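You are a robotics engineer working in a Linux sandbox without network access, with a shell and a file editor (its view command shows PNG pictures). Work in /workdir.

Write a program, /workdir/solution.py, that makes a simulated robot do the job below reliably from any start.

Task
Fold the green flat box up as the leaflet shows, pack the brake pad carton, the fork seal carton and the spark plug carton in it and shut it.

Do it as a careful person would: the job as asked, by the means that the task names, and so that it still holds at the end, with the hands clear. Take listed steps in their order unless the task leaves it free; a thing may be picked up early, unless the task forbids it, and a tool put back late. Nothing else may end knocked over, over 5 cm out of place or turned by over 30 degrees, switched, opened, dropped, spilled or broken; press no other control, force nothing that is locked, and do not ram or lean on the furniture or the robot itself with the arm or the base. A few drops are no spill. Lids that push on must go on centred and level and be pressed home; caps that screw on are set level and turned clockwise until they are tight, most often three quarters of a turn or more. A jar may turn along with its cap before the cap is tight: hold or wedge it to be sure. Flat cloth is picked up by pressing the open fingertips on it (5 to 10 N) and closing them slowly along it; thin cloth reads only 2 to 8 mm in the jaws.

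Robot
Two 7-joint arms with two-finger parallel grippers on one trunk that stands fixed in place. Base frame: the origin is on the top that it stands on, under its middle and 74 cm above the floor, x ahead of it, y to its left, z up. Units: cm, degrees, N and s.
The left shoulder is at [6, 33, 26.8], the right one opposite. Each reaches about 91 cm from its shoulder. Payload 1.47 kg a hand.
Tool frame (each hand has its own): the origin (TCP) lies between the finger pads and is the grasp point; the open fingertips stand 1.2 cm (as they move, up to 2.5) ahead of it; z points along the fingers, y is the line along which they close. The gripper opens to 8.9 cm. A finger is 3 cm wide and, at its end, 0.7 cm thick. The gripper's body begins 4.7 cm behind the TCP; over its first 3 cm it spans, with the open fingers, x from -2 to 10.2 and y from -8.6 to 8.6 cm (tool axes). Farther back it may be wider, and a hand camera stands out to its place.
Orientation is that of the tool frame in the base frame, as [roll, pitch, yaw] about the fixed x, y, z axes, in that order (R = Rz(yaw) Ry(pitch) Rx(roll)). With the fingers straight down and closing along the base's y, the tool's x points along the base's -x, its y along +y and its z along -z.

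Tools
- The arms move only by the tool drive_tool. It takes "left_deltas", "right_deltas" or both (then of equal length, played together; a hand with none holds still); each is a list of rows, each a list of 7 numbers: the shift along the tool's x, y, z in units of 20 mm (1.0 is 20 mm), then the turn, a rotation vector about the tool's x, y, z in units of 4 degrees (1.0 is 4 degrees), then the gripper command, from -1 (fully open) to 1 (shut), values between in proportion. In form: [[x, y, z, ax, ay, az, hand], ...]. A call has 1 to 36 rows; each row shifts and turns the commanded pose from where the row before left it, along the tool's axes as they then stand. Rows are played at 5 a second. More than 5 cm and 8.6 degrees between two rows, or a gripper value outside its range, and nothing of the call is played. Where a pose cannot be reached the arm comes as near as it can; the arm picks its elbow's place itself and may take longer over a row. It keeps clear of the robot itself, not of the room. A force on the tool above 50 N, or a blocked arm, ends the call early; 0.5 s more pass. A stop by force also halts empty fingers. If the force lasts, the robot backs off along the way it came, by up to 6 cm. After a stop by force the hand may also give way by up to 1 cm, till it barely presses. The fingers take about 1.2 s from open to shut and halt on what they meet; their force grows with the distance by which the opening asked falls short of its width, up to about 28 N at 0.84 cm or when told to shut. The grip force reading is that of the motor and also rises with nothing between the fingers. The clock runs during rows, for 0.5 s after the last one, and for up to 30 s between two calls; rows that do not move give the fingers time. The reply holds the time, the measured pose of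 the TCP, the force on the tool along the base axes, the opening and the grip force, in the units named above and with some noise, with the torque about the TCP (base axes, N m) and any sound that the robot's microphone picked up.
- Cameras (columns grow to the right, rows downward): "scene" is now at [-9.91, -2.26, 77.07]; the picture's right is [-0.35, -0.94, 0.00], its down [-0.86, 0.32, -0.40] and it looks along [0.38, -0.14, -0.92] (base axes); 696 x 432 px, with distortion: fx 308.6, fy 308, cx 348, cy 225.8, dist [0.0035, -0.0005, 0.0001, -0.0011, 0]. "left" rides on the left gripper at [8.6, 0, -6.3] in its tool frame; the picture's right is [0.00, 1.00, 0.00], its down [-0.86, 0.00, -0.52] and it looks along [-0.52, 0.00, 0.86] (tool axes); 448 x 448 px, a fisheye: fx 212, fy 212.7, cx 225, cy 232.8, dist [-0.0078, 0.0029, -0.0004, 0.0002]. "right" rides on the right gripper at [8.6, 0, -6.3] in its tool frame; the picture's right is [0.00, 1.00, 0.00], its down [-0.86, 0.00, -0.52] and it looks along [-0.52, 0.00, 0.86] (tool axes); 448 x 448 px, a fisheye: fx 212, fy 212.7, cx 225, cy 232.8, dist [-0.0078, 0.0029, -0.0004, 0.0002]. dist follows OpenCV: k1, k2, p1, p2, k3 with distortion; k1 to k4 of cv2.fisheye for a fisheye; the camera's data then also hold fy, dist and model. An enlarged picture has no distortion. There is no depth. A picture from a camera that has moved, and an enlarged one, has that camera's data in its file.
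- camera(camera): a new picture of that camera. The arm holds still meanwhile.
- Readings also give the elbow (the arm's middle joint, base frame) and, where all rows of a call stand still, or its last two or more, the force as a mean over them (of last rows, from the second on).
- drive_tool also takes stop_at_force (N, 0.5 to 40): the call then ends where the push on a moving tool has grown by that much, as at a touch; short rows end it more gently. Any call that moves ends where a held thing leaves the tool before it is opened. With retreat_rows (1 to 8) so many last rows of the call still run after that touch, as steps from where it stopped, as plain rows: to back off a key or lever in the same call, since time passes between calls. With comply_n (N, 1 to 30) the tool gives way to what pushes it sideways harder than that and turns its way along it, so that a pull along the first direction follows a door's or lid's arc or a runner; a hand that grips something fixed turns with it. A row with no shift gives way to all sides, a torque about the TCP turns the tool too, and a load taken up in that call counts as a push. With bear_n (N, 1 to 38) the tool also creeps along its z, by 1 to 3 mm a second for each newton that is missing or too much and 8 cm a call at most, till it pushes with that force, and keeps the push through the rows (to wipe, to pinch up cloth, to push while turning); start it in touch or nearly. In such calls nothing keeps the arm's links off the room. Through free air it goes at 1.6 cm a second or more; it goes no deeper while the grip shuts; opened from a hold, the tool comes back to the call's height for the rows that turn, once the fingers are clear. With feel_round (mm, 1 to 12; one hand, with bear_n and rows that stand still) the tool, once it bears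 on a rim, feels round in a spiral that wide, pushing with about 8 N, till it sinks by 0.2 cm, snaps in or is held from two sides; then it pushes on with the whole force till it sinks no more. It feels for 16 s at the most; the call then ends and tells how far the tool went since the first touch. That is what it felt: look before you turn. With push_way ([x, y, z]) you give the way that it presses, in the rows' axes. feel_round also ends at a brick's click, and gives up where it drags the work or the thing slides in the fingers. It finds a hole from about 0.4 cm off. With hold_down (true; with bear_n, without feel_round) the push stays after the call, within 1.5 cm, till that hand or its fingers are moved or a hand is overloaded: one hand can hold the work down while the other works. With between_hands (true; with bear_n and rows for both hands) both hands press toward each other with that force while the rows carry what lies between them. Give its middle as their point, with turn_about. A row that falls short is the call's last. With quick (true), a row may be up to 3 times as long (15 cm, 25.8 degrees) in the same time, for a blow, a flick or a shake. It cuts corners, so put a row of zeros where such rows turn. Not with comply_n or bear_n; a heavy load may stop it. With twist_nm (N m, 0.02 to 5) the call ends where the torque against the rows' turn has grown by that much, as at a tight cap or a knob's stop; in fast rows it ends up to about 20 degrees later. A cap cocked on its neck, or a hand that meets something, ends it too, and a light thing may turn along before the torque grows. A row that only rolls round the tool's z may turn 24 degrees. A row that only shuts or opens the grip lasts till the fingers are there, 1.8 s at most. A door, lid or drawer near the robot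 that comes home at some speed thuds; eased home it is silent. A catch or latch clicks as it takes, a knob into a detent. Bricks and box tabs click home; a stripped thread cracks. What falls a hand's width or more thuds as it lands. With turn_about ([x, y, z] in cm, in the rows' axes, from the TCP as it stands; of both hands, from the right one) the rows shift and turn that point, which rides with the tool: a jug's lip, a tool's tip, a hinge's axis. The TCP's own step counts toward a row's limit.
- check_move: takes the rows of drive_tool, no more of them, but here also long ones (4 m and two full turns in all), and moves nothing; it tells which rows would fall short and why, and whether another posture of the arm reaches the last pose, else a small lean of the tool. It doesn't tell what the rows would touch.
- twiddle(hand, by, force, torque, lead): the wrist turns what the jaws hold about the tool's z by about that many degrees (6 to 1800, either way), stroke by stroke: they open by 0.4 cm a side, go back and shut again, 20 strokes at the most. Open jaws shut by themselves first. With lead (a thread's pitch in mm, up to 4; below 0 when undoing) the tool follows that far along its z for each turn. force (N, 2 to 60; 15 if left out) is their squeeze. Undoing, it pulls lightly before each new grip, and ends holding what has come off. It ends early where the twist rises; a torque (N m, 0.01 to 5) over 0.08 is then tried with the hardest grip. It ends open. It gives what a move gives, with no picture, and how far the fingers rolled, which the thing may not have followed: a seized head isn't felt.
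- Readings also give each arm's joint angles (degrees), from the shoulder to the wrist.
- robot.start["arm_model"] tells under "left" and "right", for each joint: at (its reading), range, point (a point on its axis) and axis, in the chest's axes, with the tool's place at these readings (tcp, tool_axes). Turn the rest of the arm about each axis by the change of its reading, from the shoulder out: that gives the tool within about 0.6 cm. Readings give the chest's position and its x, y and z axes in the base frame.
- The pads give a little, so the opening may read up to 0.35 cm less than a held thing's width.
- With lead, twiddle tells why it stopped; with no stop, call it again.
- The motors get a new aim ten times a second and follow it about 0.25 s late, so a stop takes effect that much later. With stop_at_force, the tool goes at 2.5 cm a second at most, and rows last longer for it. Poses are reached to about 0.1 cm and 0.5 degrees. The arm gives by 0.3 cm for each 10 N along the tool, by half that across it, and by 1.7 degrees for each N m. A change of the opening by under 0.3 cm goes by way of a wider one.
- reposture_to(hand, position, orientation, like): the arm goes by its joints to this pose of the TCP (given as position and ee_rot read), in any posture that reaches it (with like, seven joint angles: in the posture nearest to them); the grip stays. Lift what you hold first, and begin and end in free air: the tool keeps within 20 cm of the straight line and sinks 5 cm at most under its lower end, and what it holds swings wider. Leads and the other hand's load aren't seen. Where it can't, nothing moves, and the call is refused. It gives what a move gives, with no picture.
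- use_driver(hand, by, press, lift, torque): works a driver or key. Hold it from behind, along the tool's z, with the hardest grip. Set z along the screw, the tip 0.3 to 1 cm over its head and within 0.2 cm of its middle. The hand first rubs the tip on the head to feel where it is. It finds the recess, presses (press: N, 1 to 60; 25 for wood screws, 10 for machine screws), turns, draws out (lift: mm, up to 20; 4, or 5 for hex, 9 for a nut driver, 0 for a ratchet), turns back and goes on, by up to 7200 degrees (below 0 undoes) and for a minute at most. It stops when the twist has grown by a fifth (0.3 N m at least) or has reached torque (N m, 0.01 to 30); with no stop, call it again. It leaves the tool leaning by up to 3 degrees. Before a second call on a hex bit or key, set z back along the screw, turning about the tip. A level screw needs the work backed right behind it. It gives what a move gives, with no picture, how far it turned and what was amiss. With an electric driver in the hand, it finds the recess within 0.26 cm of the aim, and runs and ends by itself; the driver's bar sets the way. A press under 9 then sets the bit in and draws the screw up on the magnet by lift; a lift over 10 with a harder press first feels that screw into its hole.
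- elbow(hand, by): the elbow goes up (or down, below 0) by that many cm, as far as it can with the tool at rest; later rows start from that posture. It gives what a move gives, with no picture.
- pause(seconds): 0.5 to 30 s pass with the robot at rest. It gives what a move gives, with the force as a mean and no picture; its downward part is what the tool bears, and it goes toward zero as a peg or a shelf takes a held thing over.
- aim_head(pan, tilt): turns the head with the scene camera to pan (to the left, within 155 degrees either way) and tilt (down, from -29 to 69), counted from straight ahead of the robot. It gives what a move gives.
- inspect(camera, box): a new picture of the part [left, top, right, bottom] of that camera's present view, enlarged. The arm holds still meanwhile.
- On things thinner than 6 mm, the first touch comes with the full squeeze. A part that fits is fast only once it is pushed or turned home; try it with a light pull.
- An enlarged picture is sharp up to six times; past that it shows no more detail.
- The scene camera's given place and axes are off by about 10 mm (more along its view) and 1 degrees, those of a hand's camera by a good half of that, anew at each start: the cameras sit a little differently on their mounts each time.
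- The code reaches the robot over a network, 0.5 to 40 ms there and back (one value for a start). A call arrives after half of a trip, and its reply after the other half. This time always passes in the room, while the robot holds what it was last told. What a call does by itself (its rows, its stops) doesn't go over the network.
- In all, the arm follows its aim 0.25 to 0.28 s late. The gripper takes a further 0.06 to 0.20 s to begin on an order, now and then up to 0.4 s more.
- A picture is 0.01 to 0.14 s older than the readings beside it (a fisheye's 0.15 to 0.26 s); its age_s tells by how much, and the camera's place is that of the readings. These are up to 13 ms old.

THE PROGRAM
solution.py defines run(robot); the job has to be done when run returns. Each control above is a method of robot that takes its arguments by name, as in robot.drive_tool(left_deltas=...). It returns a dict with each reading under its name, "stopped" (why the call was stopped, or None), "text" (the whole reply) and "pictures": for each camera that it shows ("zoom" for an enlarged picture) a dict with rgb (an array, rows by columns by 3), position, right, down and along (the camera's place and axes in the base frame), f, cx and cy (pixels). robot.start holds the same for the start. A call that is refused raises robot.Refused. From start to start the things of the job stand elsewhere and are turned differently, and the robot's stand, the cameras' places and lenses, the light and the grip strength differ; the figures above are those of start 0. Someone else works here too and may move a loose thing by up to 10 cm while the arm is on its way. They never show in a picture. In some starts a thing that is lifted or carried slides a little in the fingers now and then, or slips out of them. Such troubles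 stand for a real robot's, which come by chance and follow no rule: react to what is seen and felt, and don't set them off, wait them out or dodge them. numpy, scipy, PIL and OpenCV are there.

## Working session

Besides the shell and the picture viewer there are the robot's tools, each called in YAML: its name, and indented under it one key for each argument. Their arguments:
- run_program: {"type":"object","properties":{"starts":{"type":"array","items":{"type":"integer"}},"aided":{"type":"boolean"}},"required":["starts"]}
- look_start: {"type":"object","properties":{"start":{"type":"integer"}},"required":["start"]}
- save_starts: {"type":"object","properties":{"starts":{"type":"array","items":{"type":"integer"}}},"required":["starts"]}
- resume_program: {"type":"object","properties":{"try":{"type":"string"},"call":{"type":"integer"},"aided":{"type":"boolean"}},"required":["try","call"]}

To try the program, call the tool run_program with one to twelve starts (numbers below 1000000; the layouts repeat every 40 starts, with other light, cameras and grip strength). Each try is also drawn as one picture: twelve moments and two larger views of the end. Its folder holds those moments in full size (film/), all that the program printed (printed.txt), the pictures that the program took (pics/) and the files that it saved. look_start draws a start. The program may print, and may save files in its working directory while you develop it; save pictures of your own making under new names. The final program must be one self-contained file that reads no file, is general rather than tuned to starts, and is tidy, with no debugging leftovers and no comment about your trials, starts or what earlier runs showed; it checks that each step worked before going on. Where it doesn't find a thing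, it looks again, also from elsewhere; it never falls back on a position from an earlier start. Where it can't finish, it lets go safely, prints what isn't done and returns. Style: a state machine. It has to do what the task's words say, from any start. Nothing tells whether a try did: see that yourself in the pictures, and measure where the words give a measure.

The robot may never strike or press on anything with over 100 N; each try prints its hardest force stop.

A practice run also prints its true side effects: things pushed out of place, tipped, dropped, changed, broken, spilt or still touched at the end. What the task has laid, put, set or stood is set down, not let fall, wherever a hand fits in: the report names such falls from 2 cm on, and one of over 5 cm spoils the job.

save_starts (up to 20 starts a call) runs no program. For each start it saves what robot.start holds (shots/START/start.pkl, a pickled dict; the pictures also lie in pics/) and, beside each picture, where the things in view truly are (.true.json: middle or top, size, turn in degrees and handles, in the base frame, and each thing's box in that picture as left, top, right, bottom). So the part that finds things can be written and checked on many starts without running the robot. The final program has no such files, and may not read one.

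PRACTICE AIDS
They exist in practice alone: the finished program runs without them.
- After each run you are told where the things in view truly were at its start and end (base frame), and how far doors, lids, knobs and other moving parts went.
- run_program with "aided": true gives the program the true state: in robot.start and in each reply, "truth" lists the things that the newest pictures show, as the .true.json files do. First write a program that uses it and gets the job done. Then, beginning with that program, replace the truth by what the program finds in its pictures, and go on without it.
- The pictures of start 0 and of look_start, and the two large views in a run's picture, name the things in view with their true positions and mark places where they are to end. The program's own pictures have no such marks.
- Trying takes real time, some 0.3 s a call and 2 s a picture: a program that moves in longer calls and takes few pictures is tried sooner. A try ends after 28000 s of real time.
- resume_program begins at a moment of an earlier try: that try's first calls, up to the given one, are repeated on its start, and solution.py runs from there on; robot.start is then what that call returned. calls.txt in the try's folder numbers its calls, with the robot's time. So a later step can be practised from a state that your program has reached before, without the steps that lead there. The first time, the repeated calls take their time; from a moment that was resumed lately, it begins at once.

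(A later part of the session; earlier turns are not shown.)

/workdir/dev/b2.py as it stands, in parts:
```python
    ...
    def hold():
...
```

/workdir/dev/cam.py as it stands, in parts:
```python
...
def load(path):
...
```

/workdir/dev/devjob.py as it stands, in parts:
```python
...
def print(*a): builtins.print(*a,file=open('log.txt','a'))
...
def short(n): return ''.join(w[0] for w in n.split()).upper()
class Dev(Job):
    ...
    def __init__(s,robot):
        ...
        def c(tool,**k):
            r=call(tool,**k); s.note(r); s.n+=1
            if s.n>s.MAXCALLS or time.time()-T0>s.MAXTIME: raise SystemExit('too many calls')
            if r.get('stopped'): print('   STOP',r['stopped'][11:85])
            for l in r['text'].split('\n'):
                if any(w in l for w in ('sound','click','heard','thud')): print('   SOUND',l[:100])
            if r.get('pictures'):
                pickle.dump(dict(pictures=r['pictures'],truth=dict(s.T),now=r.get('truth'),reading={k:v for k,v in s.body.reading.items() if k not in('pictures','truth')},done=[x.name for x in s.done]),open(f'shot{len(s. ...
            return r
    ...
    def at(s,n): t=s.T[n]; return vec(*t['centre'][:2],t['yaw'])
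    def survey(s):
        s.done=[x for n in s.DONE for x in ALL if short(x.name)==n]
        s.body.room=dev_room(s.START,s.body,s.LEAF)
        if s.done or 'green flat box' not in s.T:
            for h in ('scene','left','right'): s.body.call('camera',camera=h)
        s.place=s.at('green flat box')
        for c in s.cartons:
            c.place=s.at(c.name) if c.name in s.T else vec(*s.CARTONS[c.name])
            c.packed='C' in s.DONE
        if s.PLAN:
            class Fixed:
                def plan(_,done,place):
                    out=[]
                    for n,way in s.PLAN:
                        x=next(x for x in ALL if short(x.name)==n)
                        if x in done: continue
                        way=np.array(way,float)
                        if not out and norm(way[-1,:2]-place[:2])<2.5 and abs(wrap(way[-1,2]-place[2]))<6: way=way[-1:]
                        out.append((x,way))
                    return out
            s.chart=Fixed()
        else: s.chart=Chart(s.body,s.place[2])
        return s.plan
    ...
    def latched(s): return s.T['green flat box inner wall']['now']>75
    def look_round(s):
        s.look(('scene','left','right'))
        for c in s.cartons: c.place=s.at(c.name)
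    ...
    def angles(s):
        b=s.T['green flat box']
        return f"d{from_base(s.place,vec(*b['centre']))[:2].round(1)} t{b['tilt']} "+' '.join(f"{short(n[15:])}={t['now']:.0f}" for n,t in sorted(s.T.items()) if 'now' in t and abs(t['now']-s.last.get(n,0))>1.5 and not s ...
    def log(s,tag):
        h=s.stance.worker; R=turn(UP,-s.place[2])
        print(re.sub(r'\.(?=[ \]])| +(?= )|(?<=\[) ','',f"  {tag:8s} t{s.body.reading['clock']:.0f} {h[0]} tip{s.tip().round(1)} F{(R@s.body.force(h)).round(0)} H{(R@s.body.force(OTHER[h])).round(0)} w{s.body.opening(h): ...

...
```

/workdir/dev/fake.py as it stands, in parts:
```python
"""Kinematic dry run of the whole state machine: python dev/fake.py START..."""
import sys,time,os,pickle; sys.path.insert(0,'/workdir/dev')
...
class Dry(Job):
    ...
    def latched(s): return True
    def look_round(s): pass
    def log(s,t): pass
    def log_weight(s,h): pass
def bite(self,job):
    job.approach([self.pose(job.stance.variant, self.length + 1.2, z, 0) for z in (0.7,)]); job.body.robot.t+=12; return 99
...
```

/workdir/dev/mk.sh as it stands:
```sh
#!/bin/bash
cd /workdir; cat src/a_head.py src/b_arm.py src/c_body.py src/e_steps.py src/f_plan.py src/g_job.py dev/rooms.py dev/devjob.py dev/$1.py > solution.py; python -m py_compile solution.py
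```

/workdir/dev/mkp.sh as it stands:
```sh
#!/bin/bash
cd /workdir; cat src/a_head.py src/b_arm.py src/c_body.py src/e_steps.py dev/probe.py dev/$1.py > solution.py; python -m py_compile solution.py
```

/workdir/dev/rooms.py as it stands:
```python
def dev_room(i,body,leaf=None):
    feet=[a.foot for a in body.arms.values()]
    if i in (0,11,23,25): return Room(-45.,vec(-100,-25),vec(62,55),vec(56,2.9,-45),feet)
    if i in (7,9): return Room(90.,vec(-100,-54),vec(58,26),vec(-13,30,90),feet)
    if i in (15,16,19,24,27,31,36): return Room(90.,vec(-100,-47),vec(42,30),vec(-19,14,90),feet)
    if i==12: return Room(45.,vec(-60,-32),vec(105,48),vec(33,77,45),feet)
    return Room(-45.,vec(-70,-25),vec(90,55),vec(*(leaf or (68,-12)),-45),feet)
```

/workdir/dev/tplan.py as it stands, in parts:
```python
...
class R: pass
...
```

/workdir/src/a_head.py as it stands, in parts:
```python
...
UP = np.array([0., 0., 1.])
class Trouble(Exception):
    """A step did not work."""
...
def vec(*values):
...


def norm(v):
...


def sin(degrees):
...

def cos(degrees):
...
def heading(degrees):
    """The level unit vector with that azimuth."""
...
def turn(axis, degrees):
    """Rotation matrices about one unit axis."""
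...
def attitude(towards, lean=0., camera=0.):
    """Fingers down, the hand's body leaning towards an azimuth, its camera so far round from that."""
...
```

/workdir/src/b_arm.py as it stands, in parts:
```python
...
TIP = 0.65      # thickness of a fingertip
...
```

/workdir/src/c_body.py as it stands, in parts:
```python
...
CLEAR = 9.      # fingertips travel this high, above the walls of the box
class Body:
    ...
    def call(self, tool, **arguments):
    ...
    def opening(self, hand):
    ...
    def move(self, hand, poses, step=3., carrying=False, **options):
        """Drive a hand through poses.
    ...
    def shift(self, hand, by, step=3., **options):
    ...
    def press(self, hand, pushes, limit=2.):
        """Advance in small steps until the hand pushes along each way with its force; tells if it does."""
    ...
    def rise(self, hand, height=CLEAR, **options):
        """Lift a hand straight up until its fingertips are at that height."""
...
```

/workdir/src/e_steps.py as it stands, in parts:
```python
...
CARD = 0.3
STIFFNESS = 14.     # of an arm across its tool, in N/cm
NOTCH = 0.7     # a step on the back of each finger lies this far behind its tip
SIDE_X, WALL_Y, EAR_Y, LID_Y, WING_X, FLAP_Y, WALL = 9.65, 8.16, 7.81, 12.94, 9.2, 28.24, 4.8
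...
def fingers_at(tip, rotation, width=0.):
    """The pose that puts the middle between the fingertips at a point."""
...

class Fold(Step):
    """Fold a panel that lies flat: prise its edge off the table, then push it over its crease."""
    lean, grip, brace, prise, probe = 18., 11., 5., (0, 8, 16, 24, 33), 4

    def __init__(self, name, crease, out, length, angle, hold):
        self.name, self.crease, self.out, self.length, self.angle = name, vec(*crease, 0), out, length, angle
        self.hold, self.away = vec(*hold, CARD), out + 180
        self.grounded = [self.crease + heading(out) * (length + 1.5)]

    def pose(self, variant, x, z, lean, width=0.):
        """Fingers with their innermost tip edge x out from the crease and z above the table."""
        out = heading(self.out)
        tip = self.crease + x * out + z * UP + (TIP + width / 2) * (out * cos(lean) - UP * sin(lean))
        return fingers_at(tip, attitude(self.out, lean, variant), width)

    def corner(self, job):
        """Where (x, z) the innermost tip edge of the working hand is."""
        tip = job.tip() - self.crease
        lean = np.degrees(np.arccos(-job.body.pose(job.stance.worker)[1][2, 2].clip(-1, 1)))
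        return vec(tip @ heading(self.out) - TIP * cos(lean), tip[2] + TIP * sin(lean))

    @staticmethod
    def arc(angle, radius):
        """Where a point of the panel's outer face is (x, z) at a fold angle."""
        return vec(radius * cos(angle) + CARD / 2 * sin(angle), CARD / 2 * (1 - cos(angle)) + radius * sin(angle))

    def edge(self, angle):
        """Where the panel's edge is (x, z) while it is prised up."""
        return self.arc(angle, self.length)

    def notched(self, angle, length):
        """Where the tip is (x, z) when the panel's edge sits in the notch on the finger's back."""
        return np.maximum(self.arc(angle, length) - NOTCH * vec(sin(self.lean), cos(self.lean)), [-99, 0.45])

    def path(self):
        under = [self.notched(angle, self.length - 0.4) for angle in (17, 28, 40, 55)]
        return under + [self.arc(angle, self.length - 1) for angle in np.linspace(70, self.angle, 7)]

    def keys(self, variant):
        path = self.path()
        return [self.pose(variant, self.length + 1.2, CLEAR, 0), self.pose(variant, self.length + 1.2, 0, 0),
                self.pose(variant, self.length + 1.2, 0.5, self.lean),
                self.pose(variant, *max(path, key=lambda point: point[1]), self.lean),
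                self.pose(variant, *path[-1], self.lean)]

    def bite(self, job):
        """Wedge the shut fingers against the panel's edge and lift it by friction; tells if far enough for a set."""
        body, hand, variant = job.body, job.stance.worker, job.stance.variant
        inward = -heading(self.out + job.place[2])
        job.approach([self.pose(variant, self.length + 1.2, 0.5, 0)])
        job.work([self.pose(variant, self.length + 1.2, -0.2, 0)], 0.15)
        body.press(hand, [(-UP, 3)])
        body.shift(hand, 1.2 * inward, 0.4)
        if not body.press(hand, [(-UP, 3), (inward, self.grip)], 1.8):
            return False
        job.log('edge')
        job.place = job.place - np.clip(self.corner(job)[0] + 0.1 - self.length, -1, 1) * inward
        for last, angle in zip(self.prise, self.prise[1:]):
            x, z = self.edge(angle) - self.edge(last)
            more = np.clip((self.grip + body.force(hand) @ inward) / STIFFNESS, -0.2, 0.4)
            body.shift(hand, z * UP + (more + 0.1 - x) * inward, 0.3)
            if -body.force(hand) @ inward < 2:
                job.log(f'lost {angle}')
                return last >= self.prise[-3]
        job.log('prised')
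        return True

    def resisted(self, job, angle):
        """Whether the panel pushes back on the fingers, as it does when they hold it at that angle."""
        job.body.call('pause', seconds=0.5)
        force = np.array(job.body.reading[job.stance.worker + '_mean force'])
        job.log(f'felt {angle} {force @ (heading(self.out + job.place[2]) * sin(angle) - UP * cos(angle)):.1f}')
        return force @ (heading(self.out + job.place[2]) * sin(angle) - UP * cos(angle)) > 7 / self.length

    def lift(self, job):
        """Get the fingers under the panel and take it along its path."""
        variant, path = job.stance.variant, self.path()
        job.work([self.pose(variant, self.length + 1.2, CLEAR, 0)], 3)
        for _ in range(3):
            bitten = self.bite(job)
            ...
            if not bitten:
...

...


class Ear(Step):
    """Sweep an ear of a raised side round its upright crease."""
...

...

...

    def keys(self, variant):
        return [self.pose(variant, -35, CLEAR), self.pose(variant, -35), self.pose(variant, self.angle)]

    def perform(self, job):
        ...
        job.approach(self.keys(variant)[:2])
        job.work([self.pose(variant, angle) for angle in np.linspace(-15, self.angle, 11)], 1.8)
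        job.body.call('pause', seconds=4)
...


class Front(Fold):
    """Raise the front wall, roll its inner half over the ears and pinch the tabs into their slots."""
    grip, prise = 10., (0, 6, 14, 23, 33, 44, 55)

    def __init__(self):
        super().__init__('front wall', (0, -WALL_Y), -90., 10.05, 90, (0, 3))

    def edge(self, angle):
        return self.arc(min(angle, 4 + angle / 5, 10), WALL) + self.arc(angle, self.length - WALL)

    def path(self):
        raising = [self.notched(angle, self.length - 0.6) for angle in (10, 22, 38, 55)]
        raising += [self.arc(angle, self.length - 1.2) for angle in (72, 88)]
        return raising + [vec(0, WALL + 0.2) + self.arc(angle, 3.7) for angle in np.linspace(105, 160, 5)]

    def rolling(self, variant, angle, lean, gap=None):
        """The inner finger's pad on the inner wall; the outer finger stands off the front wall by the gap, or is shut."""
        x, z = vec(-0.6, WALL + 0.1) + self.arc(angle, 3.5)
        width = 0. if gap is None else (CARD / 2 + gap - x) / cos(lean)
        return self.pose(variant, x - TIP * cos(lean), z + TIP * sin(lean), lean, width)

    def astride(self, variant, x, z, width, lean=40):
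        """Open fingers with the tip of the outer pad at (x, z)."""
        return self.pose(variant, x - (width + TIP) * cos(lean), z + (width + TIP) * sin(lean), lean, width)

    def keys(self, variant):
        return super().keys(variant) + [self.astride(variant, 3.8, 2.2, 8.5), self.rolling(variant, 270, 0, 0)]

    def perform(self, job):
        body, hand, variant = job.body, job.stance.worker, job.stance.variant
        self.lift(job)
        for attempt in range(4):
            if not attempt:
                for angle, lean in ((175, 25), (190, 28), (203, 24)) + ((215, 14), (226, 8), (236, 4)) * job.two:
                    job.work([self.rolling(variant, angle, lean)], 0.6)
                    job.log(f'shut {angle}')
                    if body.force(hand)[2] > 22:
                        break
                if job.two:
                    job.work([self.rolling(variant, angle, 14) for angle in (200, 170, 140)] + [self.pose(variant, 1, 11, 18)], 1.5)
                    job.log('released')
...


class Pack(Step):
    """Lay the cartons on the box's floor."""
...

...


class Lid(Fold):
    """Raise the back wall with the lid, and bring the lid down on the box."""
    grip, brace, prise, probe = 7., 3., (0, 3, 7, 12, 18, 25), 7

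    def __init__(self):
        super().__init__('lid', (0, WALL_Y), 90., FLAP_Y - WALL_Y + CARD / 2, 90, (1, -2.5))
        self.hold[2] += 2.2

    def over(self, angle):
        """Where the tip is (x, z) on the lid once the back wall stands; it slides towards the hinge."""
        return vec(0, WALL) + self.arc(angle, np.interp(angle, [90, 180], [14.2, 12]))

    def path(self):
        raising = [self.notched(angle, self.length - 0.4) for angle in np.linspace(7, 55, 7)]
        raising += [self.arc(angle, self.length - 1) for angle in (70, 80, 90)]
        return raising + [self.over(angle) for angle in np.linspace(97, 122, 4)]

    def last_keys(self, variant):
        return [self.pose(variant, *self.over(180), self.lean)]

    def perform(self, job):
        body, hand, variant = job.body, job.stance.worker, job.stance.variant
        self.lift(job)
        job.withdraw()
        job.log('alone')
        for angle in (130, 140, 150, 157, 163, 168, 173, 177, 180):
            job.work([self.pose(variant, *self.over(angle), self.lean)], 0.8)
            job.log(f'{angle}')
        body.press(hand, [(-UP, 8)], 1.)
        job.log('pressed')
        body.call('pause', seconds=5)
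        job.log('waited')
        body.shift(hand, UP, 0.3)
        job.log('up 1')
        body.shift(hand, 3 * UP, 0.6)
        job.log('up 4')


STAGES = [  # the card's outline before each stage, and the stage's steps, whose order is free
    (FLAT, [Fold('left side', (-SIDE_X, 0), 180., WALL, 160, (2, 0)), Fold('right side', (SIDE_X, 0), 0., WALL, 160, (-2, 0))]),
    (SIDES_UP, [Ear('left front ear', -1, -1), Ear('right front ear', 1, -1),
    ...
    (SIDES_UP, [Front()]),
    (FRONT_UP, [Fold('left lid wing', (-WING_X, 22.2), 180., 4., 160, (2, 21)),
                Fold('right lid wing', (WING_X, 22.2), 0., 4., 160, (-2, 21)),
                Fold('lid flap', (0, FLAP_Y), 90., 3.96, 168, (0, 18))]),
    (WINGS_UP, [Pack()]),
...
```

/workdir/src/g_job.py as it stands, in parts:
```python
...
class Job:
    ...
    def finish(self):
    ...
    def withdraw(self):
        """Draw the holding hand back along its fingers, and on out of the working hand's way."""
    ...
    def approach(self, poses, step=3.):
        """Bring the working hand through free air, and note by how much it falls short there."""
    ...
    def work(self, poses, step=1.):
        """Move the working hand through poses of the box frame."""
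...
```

View /workdir/view/m.png

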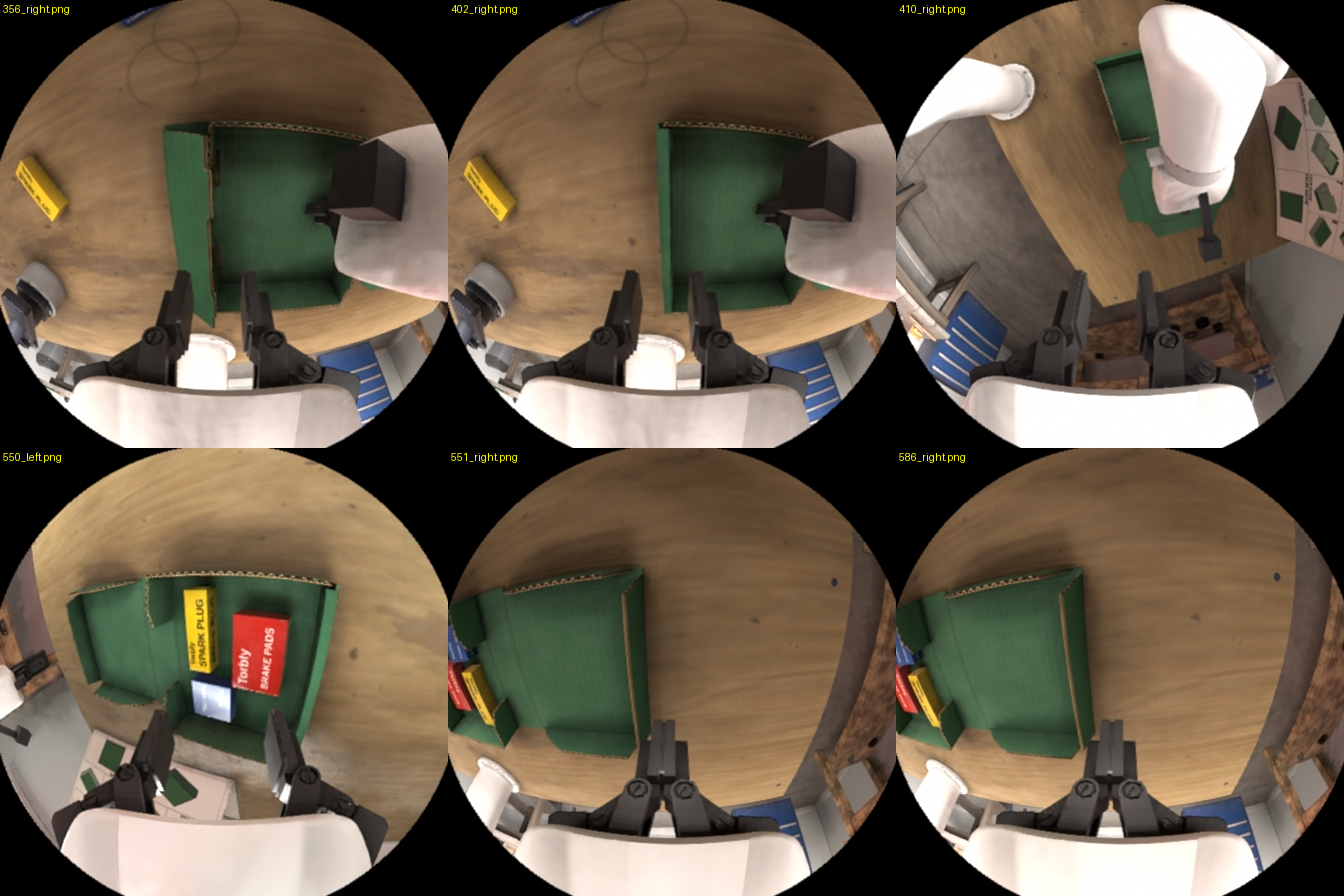

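```bash
cd /workdir; sed 's/ w0.0 / /; s/ t0 / /' runs/053_start88/log.txt | awk '/fold lid \[/{p=1} p' | cut -c1-125 | head -16; python - <<'E'
import pickle,glob
for f in sorted(glob.glob('/workdir/runs/051_start8/shot*.pkl'))[-1:]+sorted(glob.glob('/workdir/runs/053_start88/shot*.pkl'))[-1:]:
    d=pickle.load(open(f,'rb')); print([k for k in d['reading'] if not k.startswith(('left','right'))])
E
grep -l -i "click\|thud" runs/*/printed.txt | head; ls runs/053_start88/film; python - <<'E'
from PIL import Image
im=Image.open('/workdir/runs/053_start88/pics/551_right.png').crop((100,240,350,400)).resize((1000,640),Image.LANCZOS); im.save('/workdir/view/m.png')
E
```

```text
t699 #496 == fold lid [  35.29  -24.22 -141.  ]
 edge t716 r tip[0.1 29.2 -0 ] F[-1 6 3] H[-1 -4 14] | d[0.1 0.1] LF=133
 lost 3 t717 r tip[0.1 28.4 0.7] F[1 2 1] H[-0 -3 15] | d[0.1 -0.2] LF=130
 edge t723 r tip[0.1 29.2 -0 ] F[-0 6 2] H[-0 -4 14] | d[0.1 -0.2] LF=118
 lost 3 t725 r tip[-0 28.4 0.8] F[1 1 -0] H[1 -3 14] | d[0.1 -0.5] LF=121
 edge t732 r tip[-0 28.9 0 ] F[1 7 3] H[0 -4 14] | d[0.1 -0.5] 
 lost 7 t735 r tip[-0 27.8 2.1] F[1 1 0] H[-0 -4 13] | d[0.1 -0.5] 
fold: the lid did not come off the table
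t739 #534 == fold lid [  35.5  -23.9 -142. ]
 edge t752 r tip[-0.1 29.3 0 ] F[1 6 2] H[-1 -5 16] | d[-0 0.1] LF=132
 lost 3 t753 r tip[-0.2 28.4 0.8] F[-0 1 0] H[-2 -4 15] | d[-0 -0.3] LF=128
 edge t761 r tip[0.1 29.1 0 ] F[-0 6 2] H[0 -1 14] | d[-0 -0.3] LF=120
 lost 3 t762 r tip[0.1 28.3 0.7] F[-0 2 1] H[0 -2 14] | d[-0 -0.5] LF=126
 edge t769 r tip[0 29 -0] F[1 6 2] H[0 -1 13] | d[-0 -0.5] LF=114
 lost 3 t771 r tip[-0 28.4 0.8] F[0 1 0] H[1 -2 14] | d[-0 -0.5] LF=122
fold: the lid did not come off the table
['stopped', 'text', 'clock', 'chest position', 'chest axes', 'head pan, tilt', 'stops so far', 'arm_model', 'taken', 'stopped in row 4 (left hand)', 'stopped in row 3 (left hand)']
['stopped', 'text', 'clock', 'chest position', 'chest axes', 'head pan, tilt', 'arm_model', 'taken', 'stopped in row 1 (right hand)', 'stopped in row 3 (right hand)', 'stopped in row 2 (right hand)']
00_0s.png
01_38s.png
02_71s.png
03_105s.png
04_153s.png
05_214s.png
06_314s.png
07_437s.png
08_572s.png
09_673s.png
10_774s.png
11_849s.png
```

View /workdir/view/m.png

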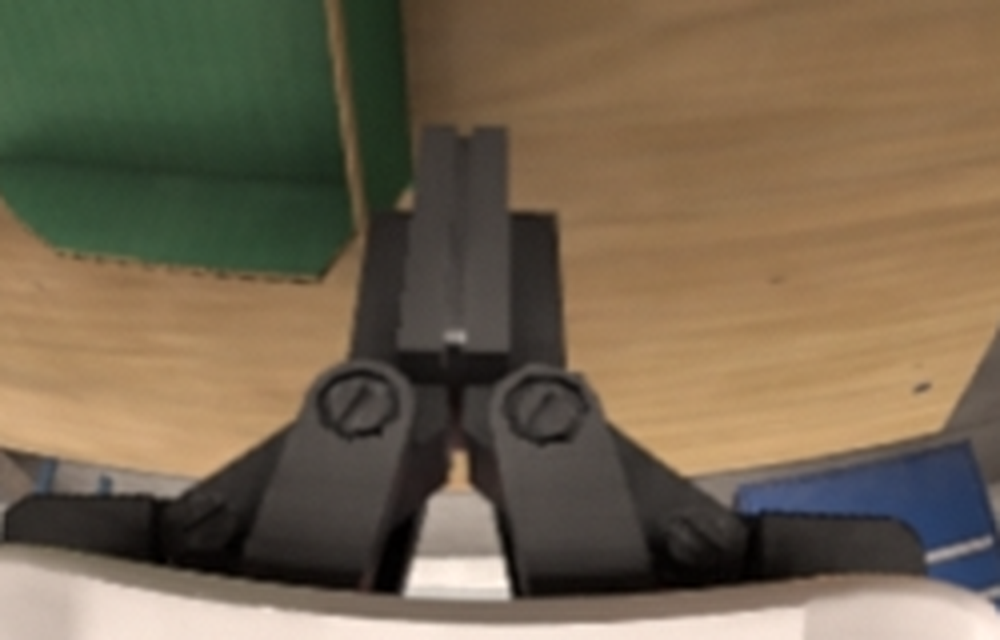

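```bash
cd /workdir; python - <<'E'
s=open('src/e_steps.py').read()
a=s.index("class Fold(Step)"); b=s.index("class Ear(Step)")
s=s[:a]+'''class Fold(Step):
    """Fold a panel that lies flat: prise its edge off the table, then push it over its crease."""
    lean, bulk, grip, brace = 18., TIP, 11., 5.
    prisings = (0, 8, 15), (0, 11, 22, 32)      # the first leaves a gap under the edge, the second a set

    def __init__(self, name, crease, out, length, angle, hold):
        self.name, self.crease, self.out, self.length, self.angle = name, vec(*crease, 0), out, length, angle
        self.hold, self.away = vec(*hold, CARD), out + 180
        self.grounded = [self.crease + heading(out) * (length + 1.5)]

    def pose(self, variant, x, z, lean, width=0.):
        """Fingers with their innermost tip edge x out from the crease and z above the table."""
        out = heading(self.out)
        tip = self.crease + x * out + z * UP + (self.bulk + width / 2) * (out * cos(lean) - UP * sin(lean))
        return fingers_at(tip, attitude(self.out, lean, variant), width)

    def corner(self, job):
        """Where (x, z) the innermost tip edge of the working hand is."""
        tip = job.tip() - self.crease
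        lean = np.degrees(np.arccos(-job.body.pose(job.stance.worker)[1][2, 2].clip(-1, 1)))
        return vec(tip @ heading(self.out) - self.bulk * cos(lean), tip[2] + self.bulk * sin(lean))

    @staticmethod
    def arc(angle, radius):
        """Where a point of the panel's outer face is (x, z) at a fold angle."""
        return vec(radius * cos(angle) + CARD / 2 * sin(angle), CARD / 2 * (1 - cos(angle)) + radius * sin(angle))

    def edge(self, angle):
        """Where the panel's edge is (x, z) while it is prised up."""
        return self.arc(angle, self.length)

    def notched(self, edge):
        """Where the tip is (x, z) when the panel's edge sits firmly in the notch on the finger's back."""
        return np.maximum(edge * (1 - 0.4 / norm(edge)) - NOTCH * vec(sin(self.lean), cos(self.lean)), [-99, 0.45])

    def path(self):
        under = [self.notched(self.edge(angle)) for angle in (17, 28, 40, 55)]
        return under + [self.arc(angle, self.length - 1) for angle in np.linspace(70, self.angle, 7)]

    def keys(self, variant):
        path = self.path()
        return [self.pose(variant, self.length + 1.2, CLEAR, 0), self.pose(variant, self.length + 1.2, 0, 0),
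                self.pose(variant, self.length + 1.2, 0.5, self.lean),
                self.pose(variant, *max(path, key=lambda point: point[1]), self.lean),
                self.pose(variant, *path[-1], self.lean)]

    def bite(self, job, angles):
        """Wedge a corner of the shut fingers against the panel's edge and lift it by friction; tells if it held."""
        body, hand = job.body, job.stance.worker
        inward = -heading(self.out + job.place[2])
        position, rotation, _ = self.pose(job.stance.variant, self.length + 1.2, 0, 0)
        rotation = turn(heading(self.out + 90), -2) @ turn(heading(self.out), -2) @ turn(UP, 3) @ rotation
        job.approach([(position + 0.6 * UP, rotation, 0.)])
        job.work([(position - 0.1 * UP, rotation, 0.)], 0.15)
        body.press(hand, [(-UP, 3)])
        body.shift(hand, 1.2 * inward, 0.4)
        if not body.press(hand, [(-UP, 3), (inward, self.grip)], 1.8):
            job.log('no edge')
            return False
        job.log('edge')
        for last, angle in zip(angles, angles[1:]):
            x, z = self.edge(angle) - self.edge(last)
            more = np.clip((self.grip + body.force(hand) @ inward) / STIFFNESS, -0.2, 0.4)
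            body.shift(hand, z * UP + (more + 0.1 - x) * inward, 0.3)
            if -body.force(hand) @ inward < 1.5:
                job.log(f'lost {angle}')
                return False
        job.log('prised')
        return True

    def ease_off(self, job):
        """Let the panel sink back gently."""
        x, z = self.corner(job)
        job.work([self.pose(job.stance.variant, self.length + out, height, 0) for out, height in
                  ((0, max(0.4, z / 2.5)), (1.2, 0.6))] if x > self.length - 1 else
                 [self.pose(job.stance.variant, self.length + 1.2, max(z, 0.6), 0)], 0.4)

    def resisted(self, job, angle):
        """Whether the panel pushes back on the fingers, as it does when they hold it at that angle."""
        job.body.call('pause', seconds=1)
        force = np.array(job.body.reading[job.stance.worker + '_mean force'])
        job.log(f'felt {angle} {force @ (heading(self.out + job.place[2]) * sin(angle) - UP * cos(angle)):.1f}')
        return force @ (heading(self.out + job.place[2]) * sin(angle) - UP * cos(angle)) > 1.5

    def lift(self, job):
        """Get the fingers under the panel and take it along its path."""
        variant, path = job.stance.variant, self.path()
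        job.work([self.pose(variant, self.length + 1.2, CLEAR, 0)], 3)
        for _ in range(3):
            for angles in self.prisings:
                held = self.bite(job, angles)
                self.ease_off(job)
                if not held:
                    break
            job.approach([self.pose(variant, self.length + 1.2, 0.8, 12)])
            job.log('set')
            job.work([self.pose(variant, x, 0.22, 12) for x in (self.length + 1, self.length - 0.4)], 0.3)
            job.work([self.pose(variant, *point, self.lean) for point in path[:4]], 0.7)
            job.work([self.pose(variant, *point, self.lean) for point in path[4:]])
            if self.resisted(job, self.angle):
                return
            job.work([self.pose(variant, *path[-1] + [0, 2], self.lean), self.pose(variant, path[-1][0], CLEAR + 2, 0),
                      self.pose(variant, self.length + 1.2, CLEAR + 2, 0)], 3)
        raise Trouble(f'the {self.name} did not come off the table')

    def perform(self, job):
        variant = job.stance.variant
        self.lift(job)
        x, z = np.clip(self.path()[-1] - self.corner(job), -0.5, 0.5)
        job.body.shift(job.stance.worker, x * heading(self.out + job.place[2]) + z * UP, 0.3)
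        job.body.call('pause', seconds=5)
        job.log('held')
        back = [self.arc(angle, self.length - 0.5) for angle in np.linspace(self.angle - 15, 75, 5)]
        job.work([self.pose(variant, *point, self.lean) for point in back + [vec(2.5, CLEAR)]], 2)
        job.log('left')


'''+s[b:]
s=s.replace("WALL, 160, (2, 0))","WALL, 152, (2, 0))").replace("WALL, 160, (-2, 0))","WALL, 152, (-2, 0))")
s=s.replace("self.pose(variant, -35, CLEAR), self.pose(variant, -35)","self.pose(variant, -52, CLEAR), self.pose(variant, -52)").replace("np.linspace(-15, self.angle, 11)","np.linspace(-30, self.angle, 12)")
s=s.replace("180., 4., 160, (2, 21))","180., 4., 163, (2, 21))").replace("0., 4., 160, (-2, 21))","0., 4., 163, (-2, 21))").replace("3.96, 168,","3.96, 172,")
a=s.index("class Front(Fold)"); b=s.index("class Pack(Step)")
s=s[:a]+'''class Front(Fold):
    """Raise the front wall, roll its inner half over the ears and pinch the tabs into their slots."""
    grip, prisings = 10., ((0, 6, 14, 23, 33),)

    def __init__(self):
        super().__init__('front wall', (0, -WALL_Y), -90., 10.05, 160, (0, 3))

    def edge(self, angle):
        return self.arc(min(angle, 4 + angle / 5, 10), WALL) + self.arc(angle, self.length - WALL)

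    def path(self):
        curling = [self.notched(self.edge(angle)) for angle in (20, 32, 44, 56)]
        raising = [self.notched(self.arc(angle, 8.9)) for angle in (45, 58)] + [self.arc(angle, 8) for angle in (72, 86, 100)]
        return curling + raising + [vec(-2.7, 7.8), vec(-3.5, 7), vec(-3.5, 6)]

    def rolling(self, variant, angle, lean, gap):
        """The inner finger's pad on the inner wall; the outer finger stands off the front wall by the gap."""
        x, z = vec(gap - 0.6, WALL + 0.1) + self.arc(angle, 3.7)
        return self.pose(variant, x - TIP * cos(lean), z + TIP * sin(lean), lean, (CARD / 2 + gap - x) / cos(lean))

    def astride(self, variant, x, z, width, lean=38):
        """Open fingers with the tip of the outer pad at (x, z)."""
        return self.pose(variant, x - (width + TIP) * cos(lean), z + (width + TIP) * sin(lean), lean, width)

    def keys(self, variant):
        return super().keys(variant) + [self.astride(variant, 3.8, 2.2, 8.5), self.rolling(variant, 250, 0, 0)]

    def perform(self, job):
        body, hand, variant = job.body, job.stance.worker, job.stance.variant
        out = heading(self.out + job.place[2])
        self.lift(job)
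        for x, z, lean in ((-3.4, 5.2, 18), (-3.3, 4.4, 14), (-3.3, 3.7, 8), (-3.1, 3.0, 2), (-2.9, 2.4, 0)):
            job.work([self.pose(variant, x - 1.2 * (lean < 10), z, lean)], 0.6)
            job.log(f'shut {z}')
            if body.force(hand)[2] > 20:
                break
        job.work([self.pose(variant, x, z, 14) for x, z in ((-3.8, 4.5), (-3, 7.5), (-1, 10), (1, 11.5))], 1.5)
        job.log('released')
        body.call('camera', camera=hand)
        for attempt in range(4):
            job.approach([self.astride(variant, 8, 9.5, 8.5), self.astride(variant, 3.8, 2.2, 8.5)], 2)
            job.work([self.astride(variant, x, 3.3, width) for x, width in ((0.4, 8.5), (0.4, 5.6))], 1)
            job.log('up')
            for angle, lean, gap in ((172, 36, 0.3), (188, 28, 0.3), (203, 18, 0.2), (217, 8, 0.1), (230, 0, 0), (242, 0, 0)):
                job.work([self.rolling(variant, angle, lean, gap)], 1.5)
                job.log(f'open {angle}')
            job.work([self.pose(variant, -1.6 - TIP, 1.5, 0, 1.75)])
            job.log('low')
            job.work([self.pose(variant, -0.33 - TIP, 1.6, 0, 0.)])
            body.call('pause', seconds=1)
            job.log('pinched')
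            for x, z in ((0, 0.3), (0.4, 0), (-0.8, 0), (0.4, -0.5), (0, -0.3)):
                body.shift(hand, x * out + z * UP, 0.2)
                job.log(f'w {x} {z}')
            body.move(hand, [(None, None, 3.)])
            job.log('opened')
            body.rise(hand, CLEAR + 2)
            job.log('left')
            body.call('camera', camera=hand)
            if job.latched():
                break
        job.approach([self.pose(variant, -0.4 - TIP, z, 0) for z in (CLEAR + 2, 5.8)])
        job.work([self.pose(variant, -0.4 - TIP, 5.1, 0)], 0.2)
        for force in (8, 16, 24):
            body.press(hand, [(-UP, force)])
            job.log(f'top {force}')
        body.rise(hand)
        job.log('left')
        body.call('camera', camera=hand)


'''+s[b:]
a=s.index("class Lid(Fold)"); b=s.index("STAGES = [")
s=s[:a]+'''class Lid(Fold):
    """Raise the back wall with the lid, by the fingers' flat side, and bring the lid down on the box."""
    variants, lean, bulk, grip, brace, prisings = (0, 180), 0., 1.5, 7., 3., ((0, 2.5, 5, 8, 12, 17),)

    def __init__(self):
        super().__init__('lid', (0, WALL_Y), 90., FLAP_Y - WALL_Y + CARD / 2, 117, (1, -2.5))
        self.hold[2] += 2.2

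    def over(self, angle):
        """Where the tip is (x, z) on the lid once the back wall stands; it slides towards the hinge."""
        return vec(0, WALL) + self.arc(angle, np.interp(angle, [90, 140, 180], [12, 12.5, 11.5]))

    def path(self):
        raising = [self.edge(angle) - [0.5, np.interp(angle, [20, 60], [1, 3])] for angle in np.linspace(22, 86, 9)]
        return raising + [self.over(angle) for angle in np.linspace(97, self.angle, 4)]

    def last_keys(self, variant):
        return [self.pose(variant, *self.over(180), self.lean)]

    def perform(self, job):
        body, hand, variant = job.body, job.stance.worker, job.stance.variant
        job.work([self.pose(variant, self.length + 1.2, CLEAR, 0)], 3)
        for _ in range(3):
            if self.bite(job, self.prisings[0]):
                break
            self.ease_off(job)
        for point in self.path():
            job.work([self.pose(variant, *point, 0)])
            job.log('path')
        job.withdraw()
        job.log('alone')
        for attempt in range(3):
            for angle in (130, 140, 150, 157, 163, 168, 173, 177, 180):
                job.work([self.pose(variant, *self.over(angle) + [0.8 * attempt * (angle < 170), 0], self.lean)], 0.8)
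                job.log(f'{angle}')
                if body.force(hand)[2] > 15:
                    break
            body.press(hand, [(-UP, 12)], 1.)
            job.log('pressed')
            body.shift(hand, -1.5 * heading(self.out + job.place[2]), 0.3)
            job.log('forward')
            body.call('pause', seconds=5)
            body.shift(hand, UP, 0.3)
            job.log('up 1')
            body.shift(hand, 3 * UP, 0.6)
            job.log('up 4')
            body.call('camera', camera=hand)
            if job.shut():
                break
            job.work([self.pose(variant, *self.over(angle), 0) for angle in (140, 125)])
            job.log('back')


'''+s[b:]
open('src/e_steps.py','w').write(s)
s=open('dev/devjob.py').read()
s=s.replace("""            for l in r['text'].split('\\n'):
                if any(w in l for w in ('sound','click','heard','thud')): print('   SOUND',l[:100])
""","""            for l in r['text'].split('\\n'):
                if not l.startswith(('left','right','clock','chest','head','taken','stopped','stops')): print('   TEXT',l[:140])
""")
s=s.replace("    def look_round(s):","    def shut(s): return s.T['green flat box lid']['now']>82\n    def look_round(s):")
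s=s.replace("{short(n[15:])}={t['now']:.0f}","{short(n[15:])}={t['now']:.0f}").replace('''w{s.body.opening(h):.1f} | "+s.angles()))''','''w{s.body.opening(h):.1f} | "+s.angles()).replace(' w0.0','').replace(' t0 ',' '))''')
open('dev/devjob.py','w').write(s)
s=open('dev/fake.py').read()
s=s.replace("    def look_round(s): pass\n","    def look_round(s): pass\n    def shut(s): return True\n").replace("def bite(self,job):","def bite(self,job,angles):")
s=s.replace("    def survey(s):","    def finish(s): pass\n    def survey(s):")
open('dev/fake.py','w').write(s)
E
python - <<'E'
import numpy as np
exec(open('/workdir/src/a_head.py').read())
# which corner is lowest / leading for the skewed bite
out=0.; R=turn(heading(out+90),-2)@turn(heading(out),-2)@turn(UP,3)@attitude(out,0,90)
for x in(-1.5,1.5):
  for y in(-.65,.65): print((R@[x,y,0]).round(2))
E
export OMP_NUM_THREADS=1 OPENBLAS_NUM_THREADS=1; rm /tmp/chart*; timeout 550 python dev/tplan.py 8
```

```text
[-0.57 -1.53  0.03]
[ 0.73 -1.46  0.08]
[-0.73  1.46 -0.08]
[ 0.57  1.53 -0.03]
start 8 [45.3, -57.2] -42.0 93s 1s
   -> [ 36. -42. -42.] (6) RS:r2.8
   -> [  36.  -36. -122.] (11) LS:l3.7 LFE:l4.3 RBE:r3.6
   -> [  42.  -18. -162.] (11) RFE:l4.3 LBE:r3.6 FW:l3.5 LLW:r4.6 RLW:r2.7 LF:r4.5 C:l7.3 L:r4.3
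```

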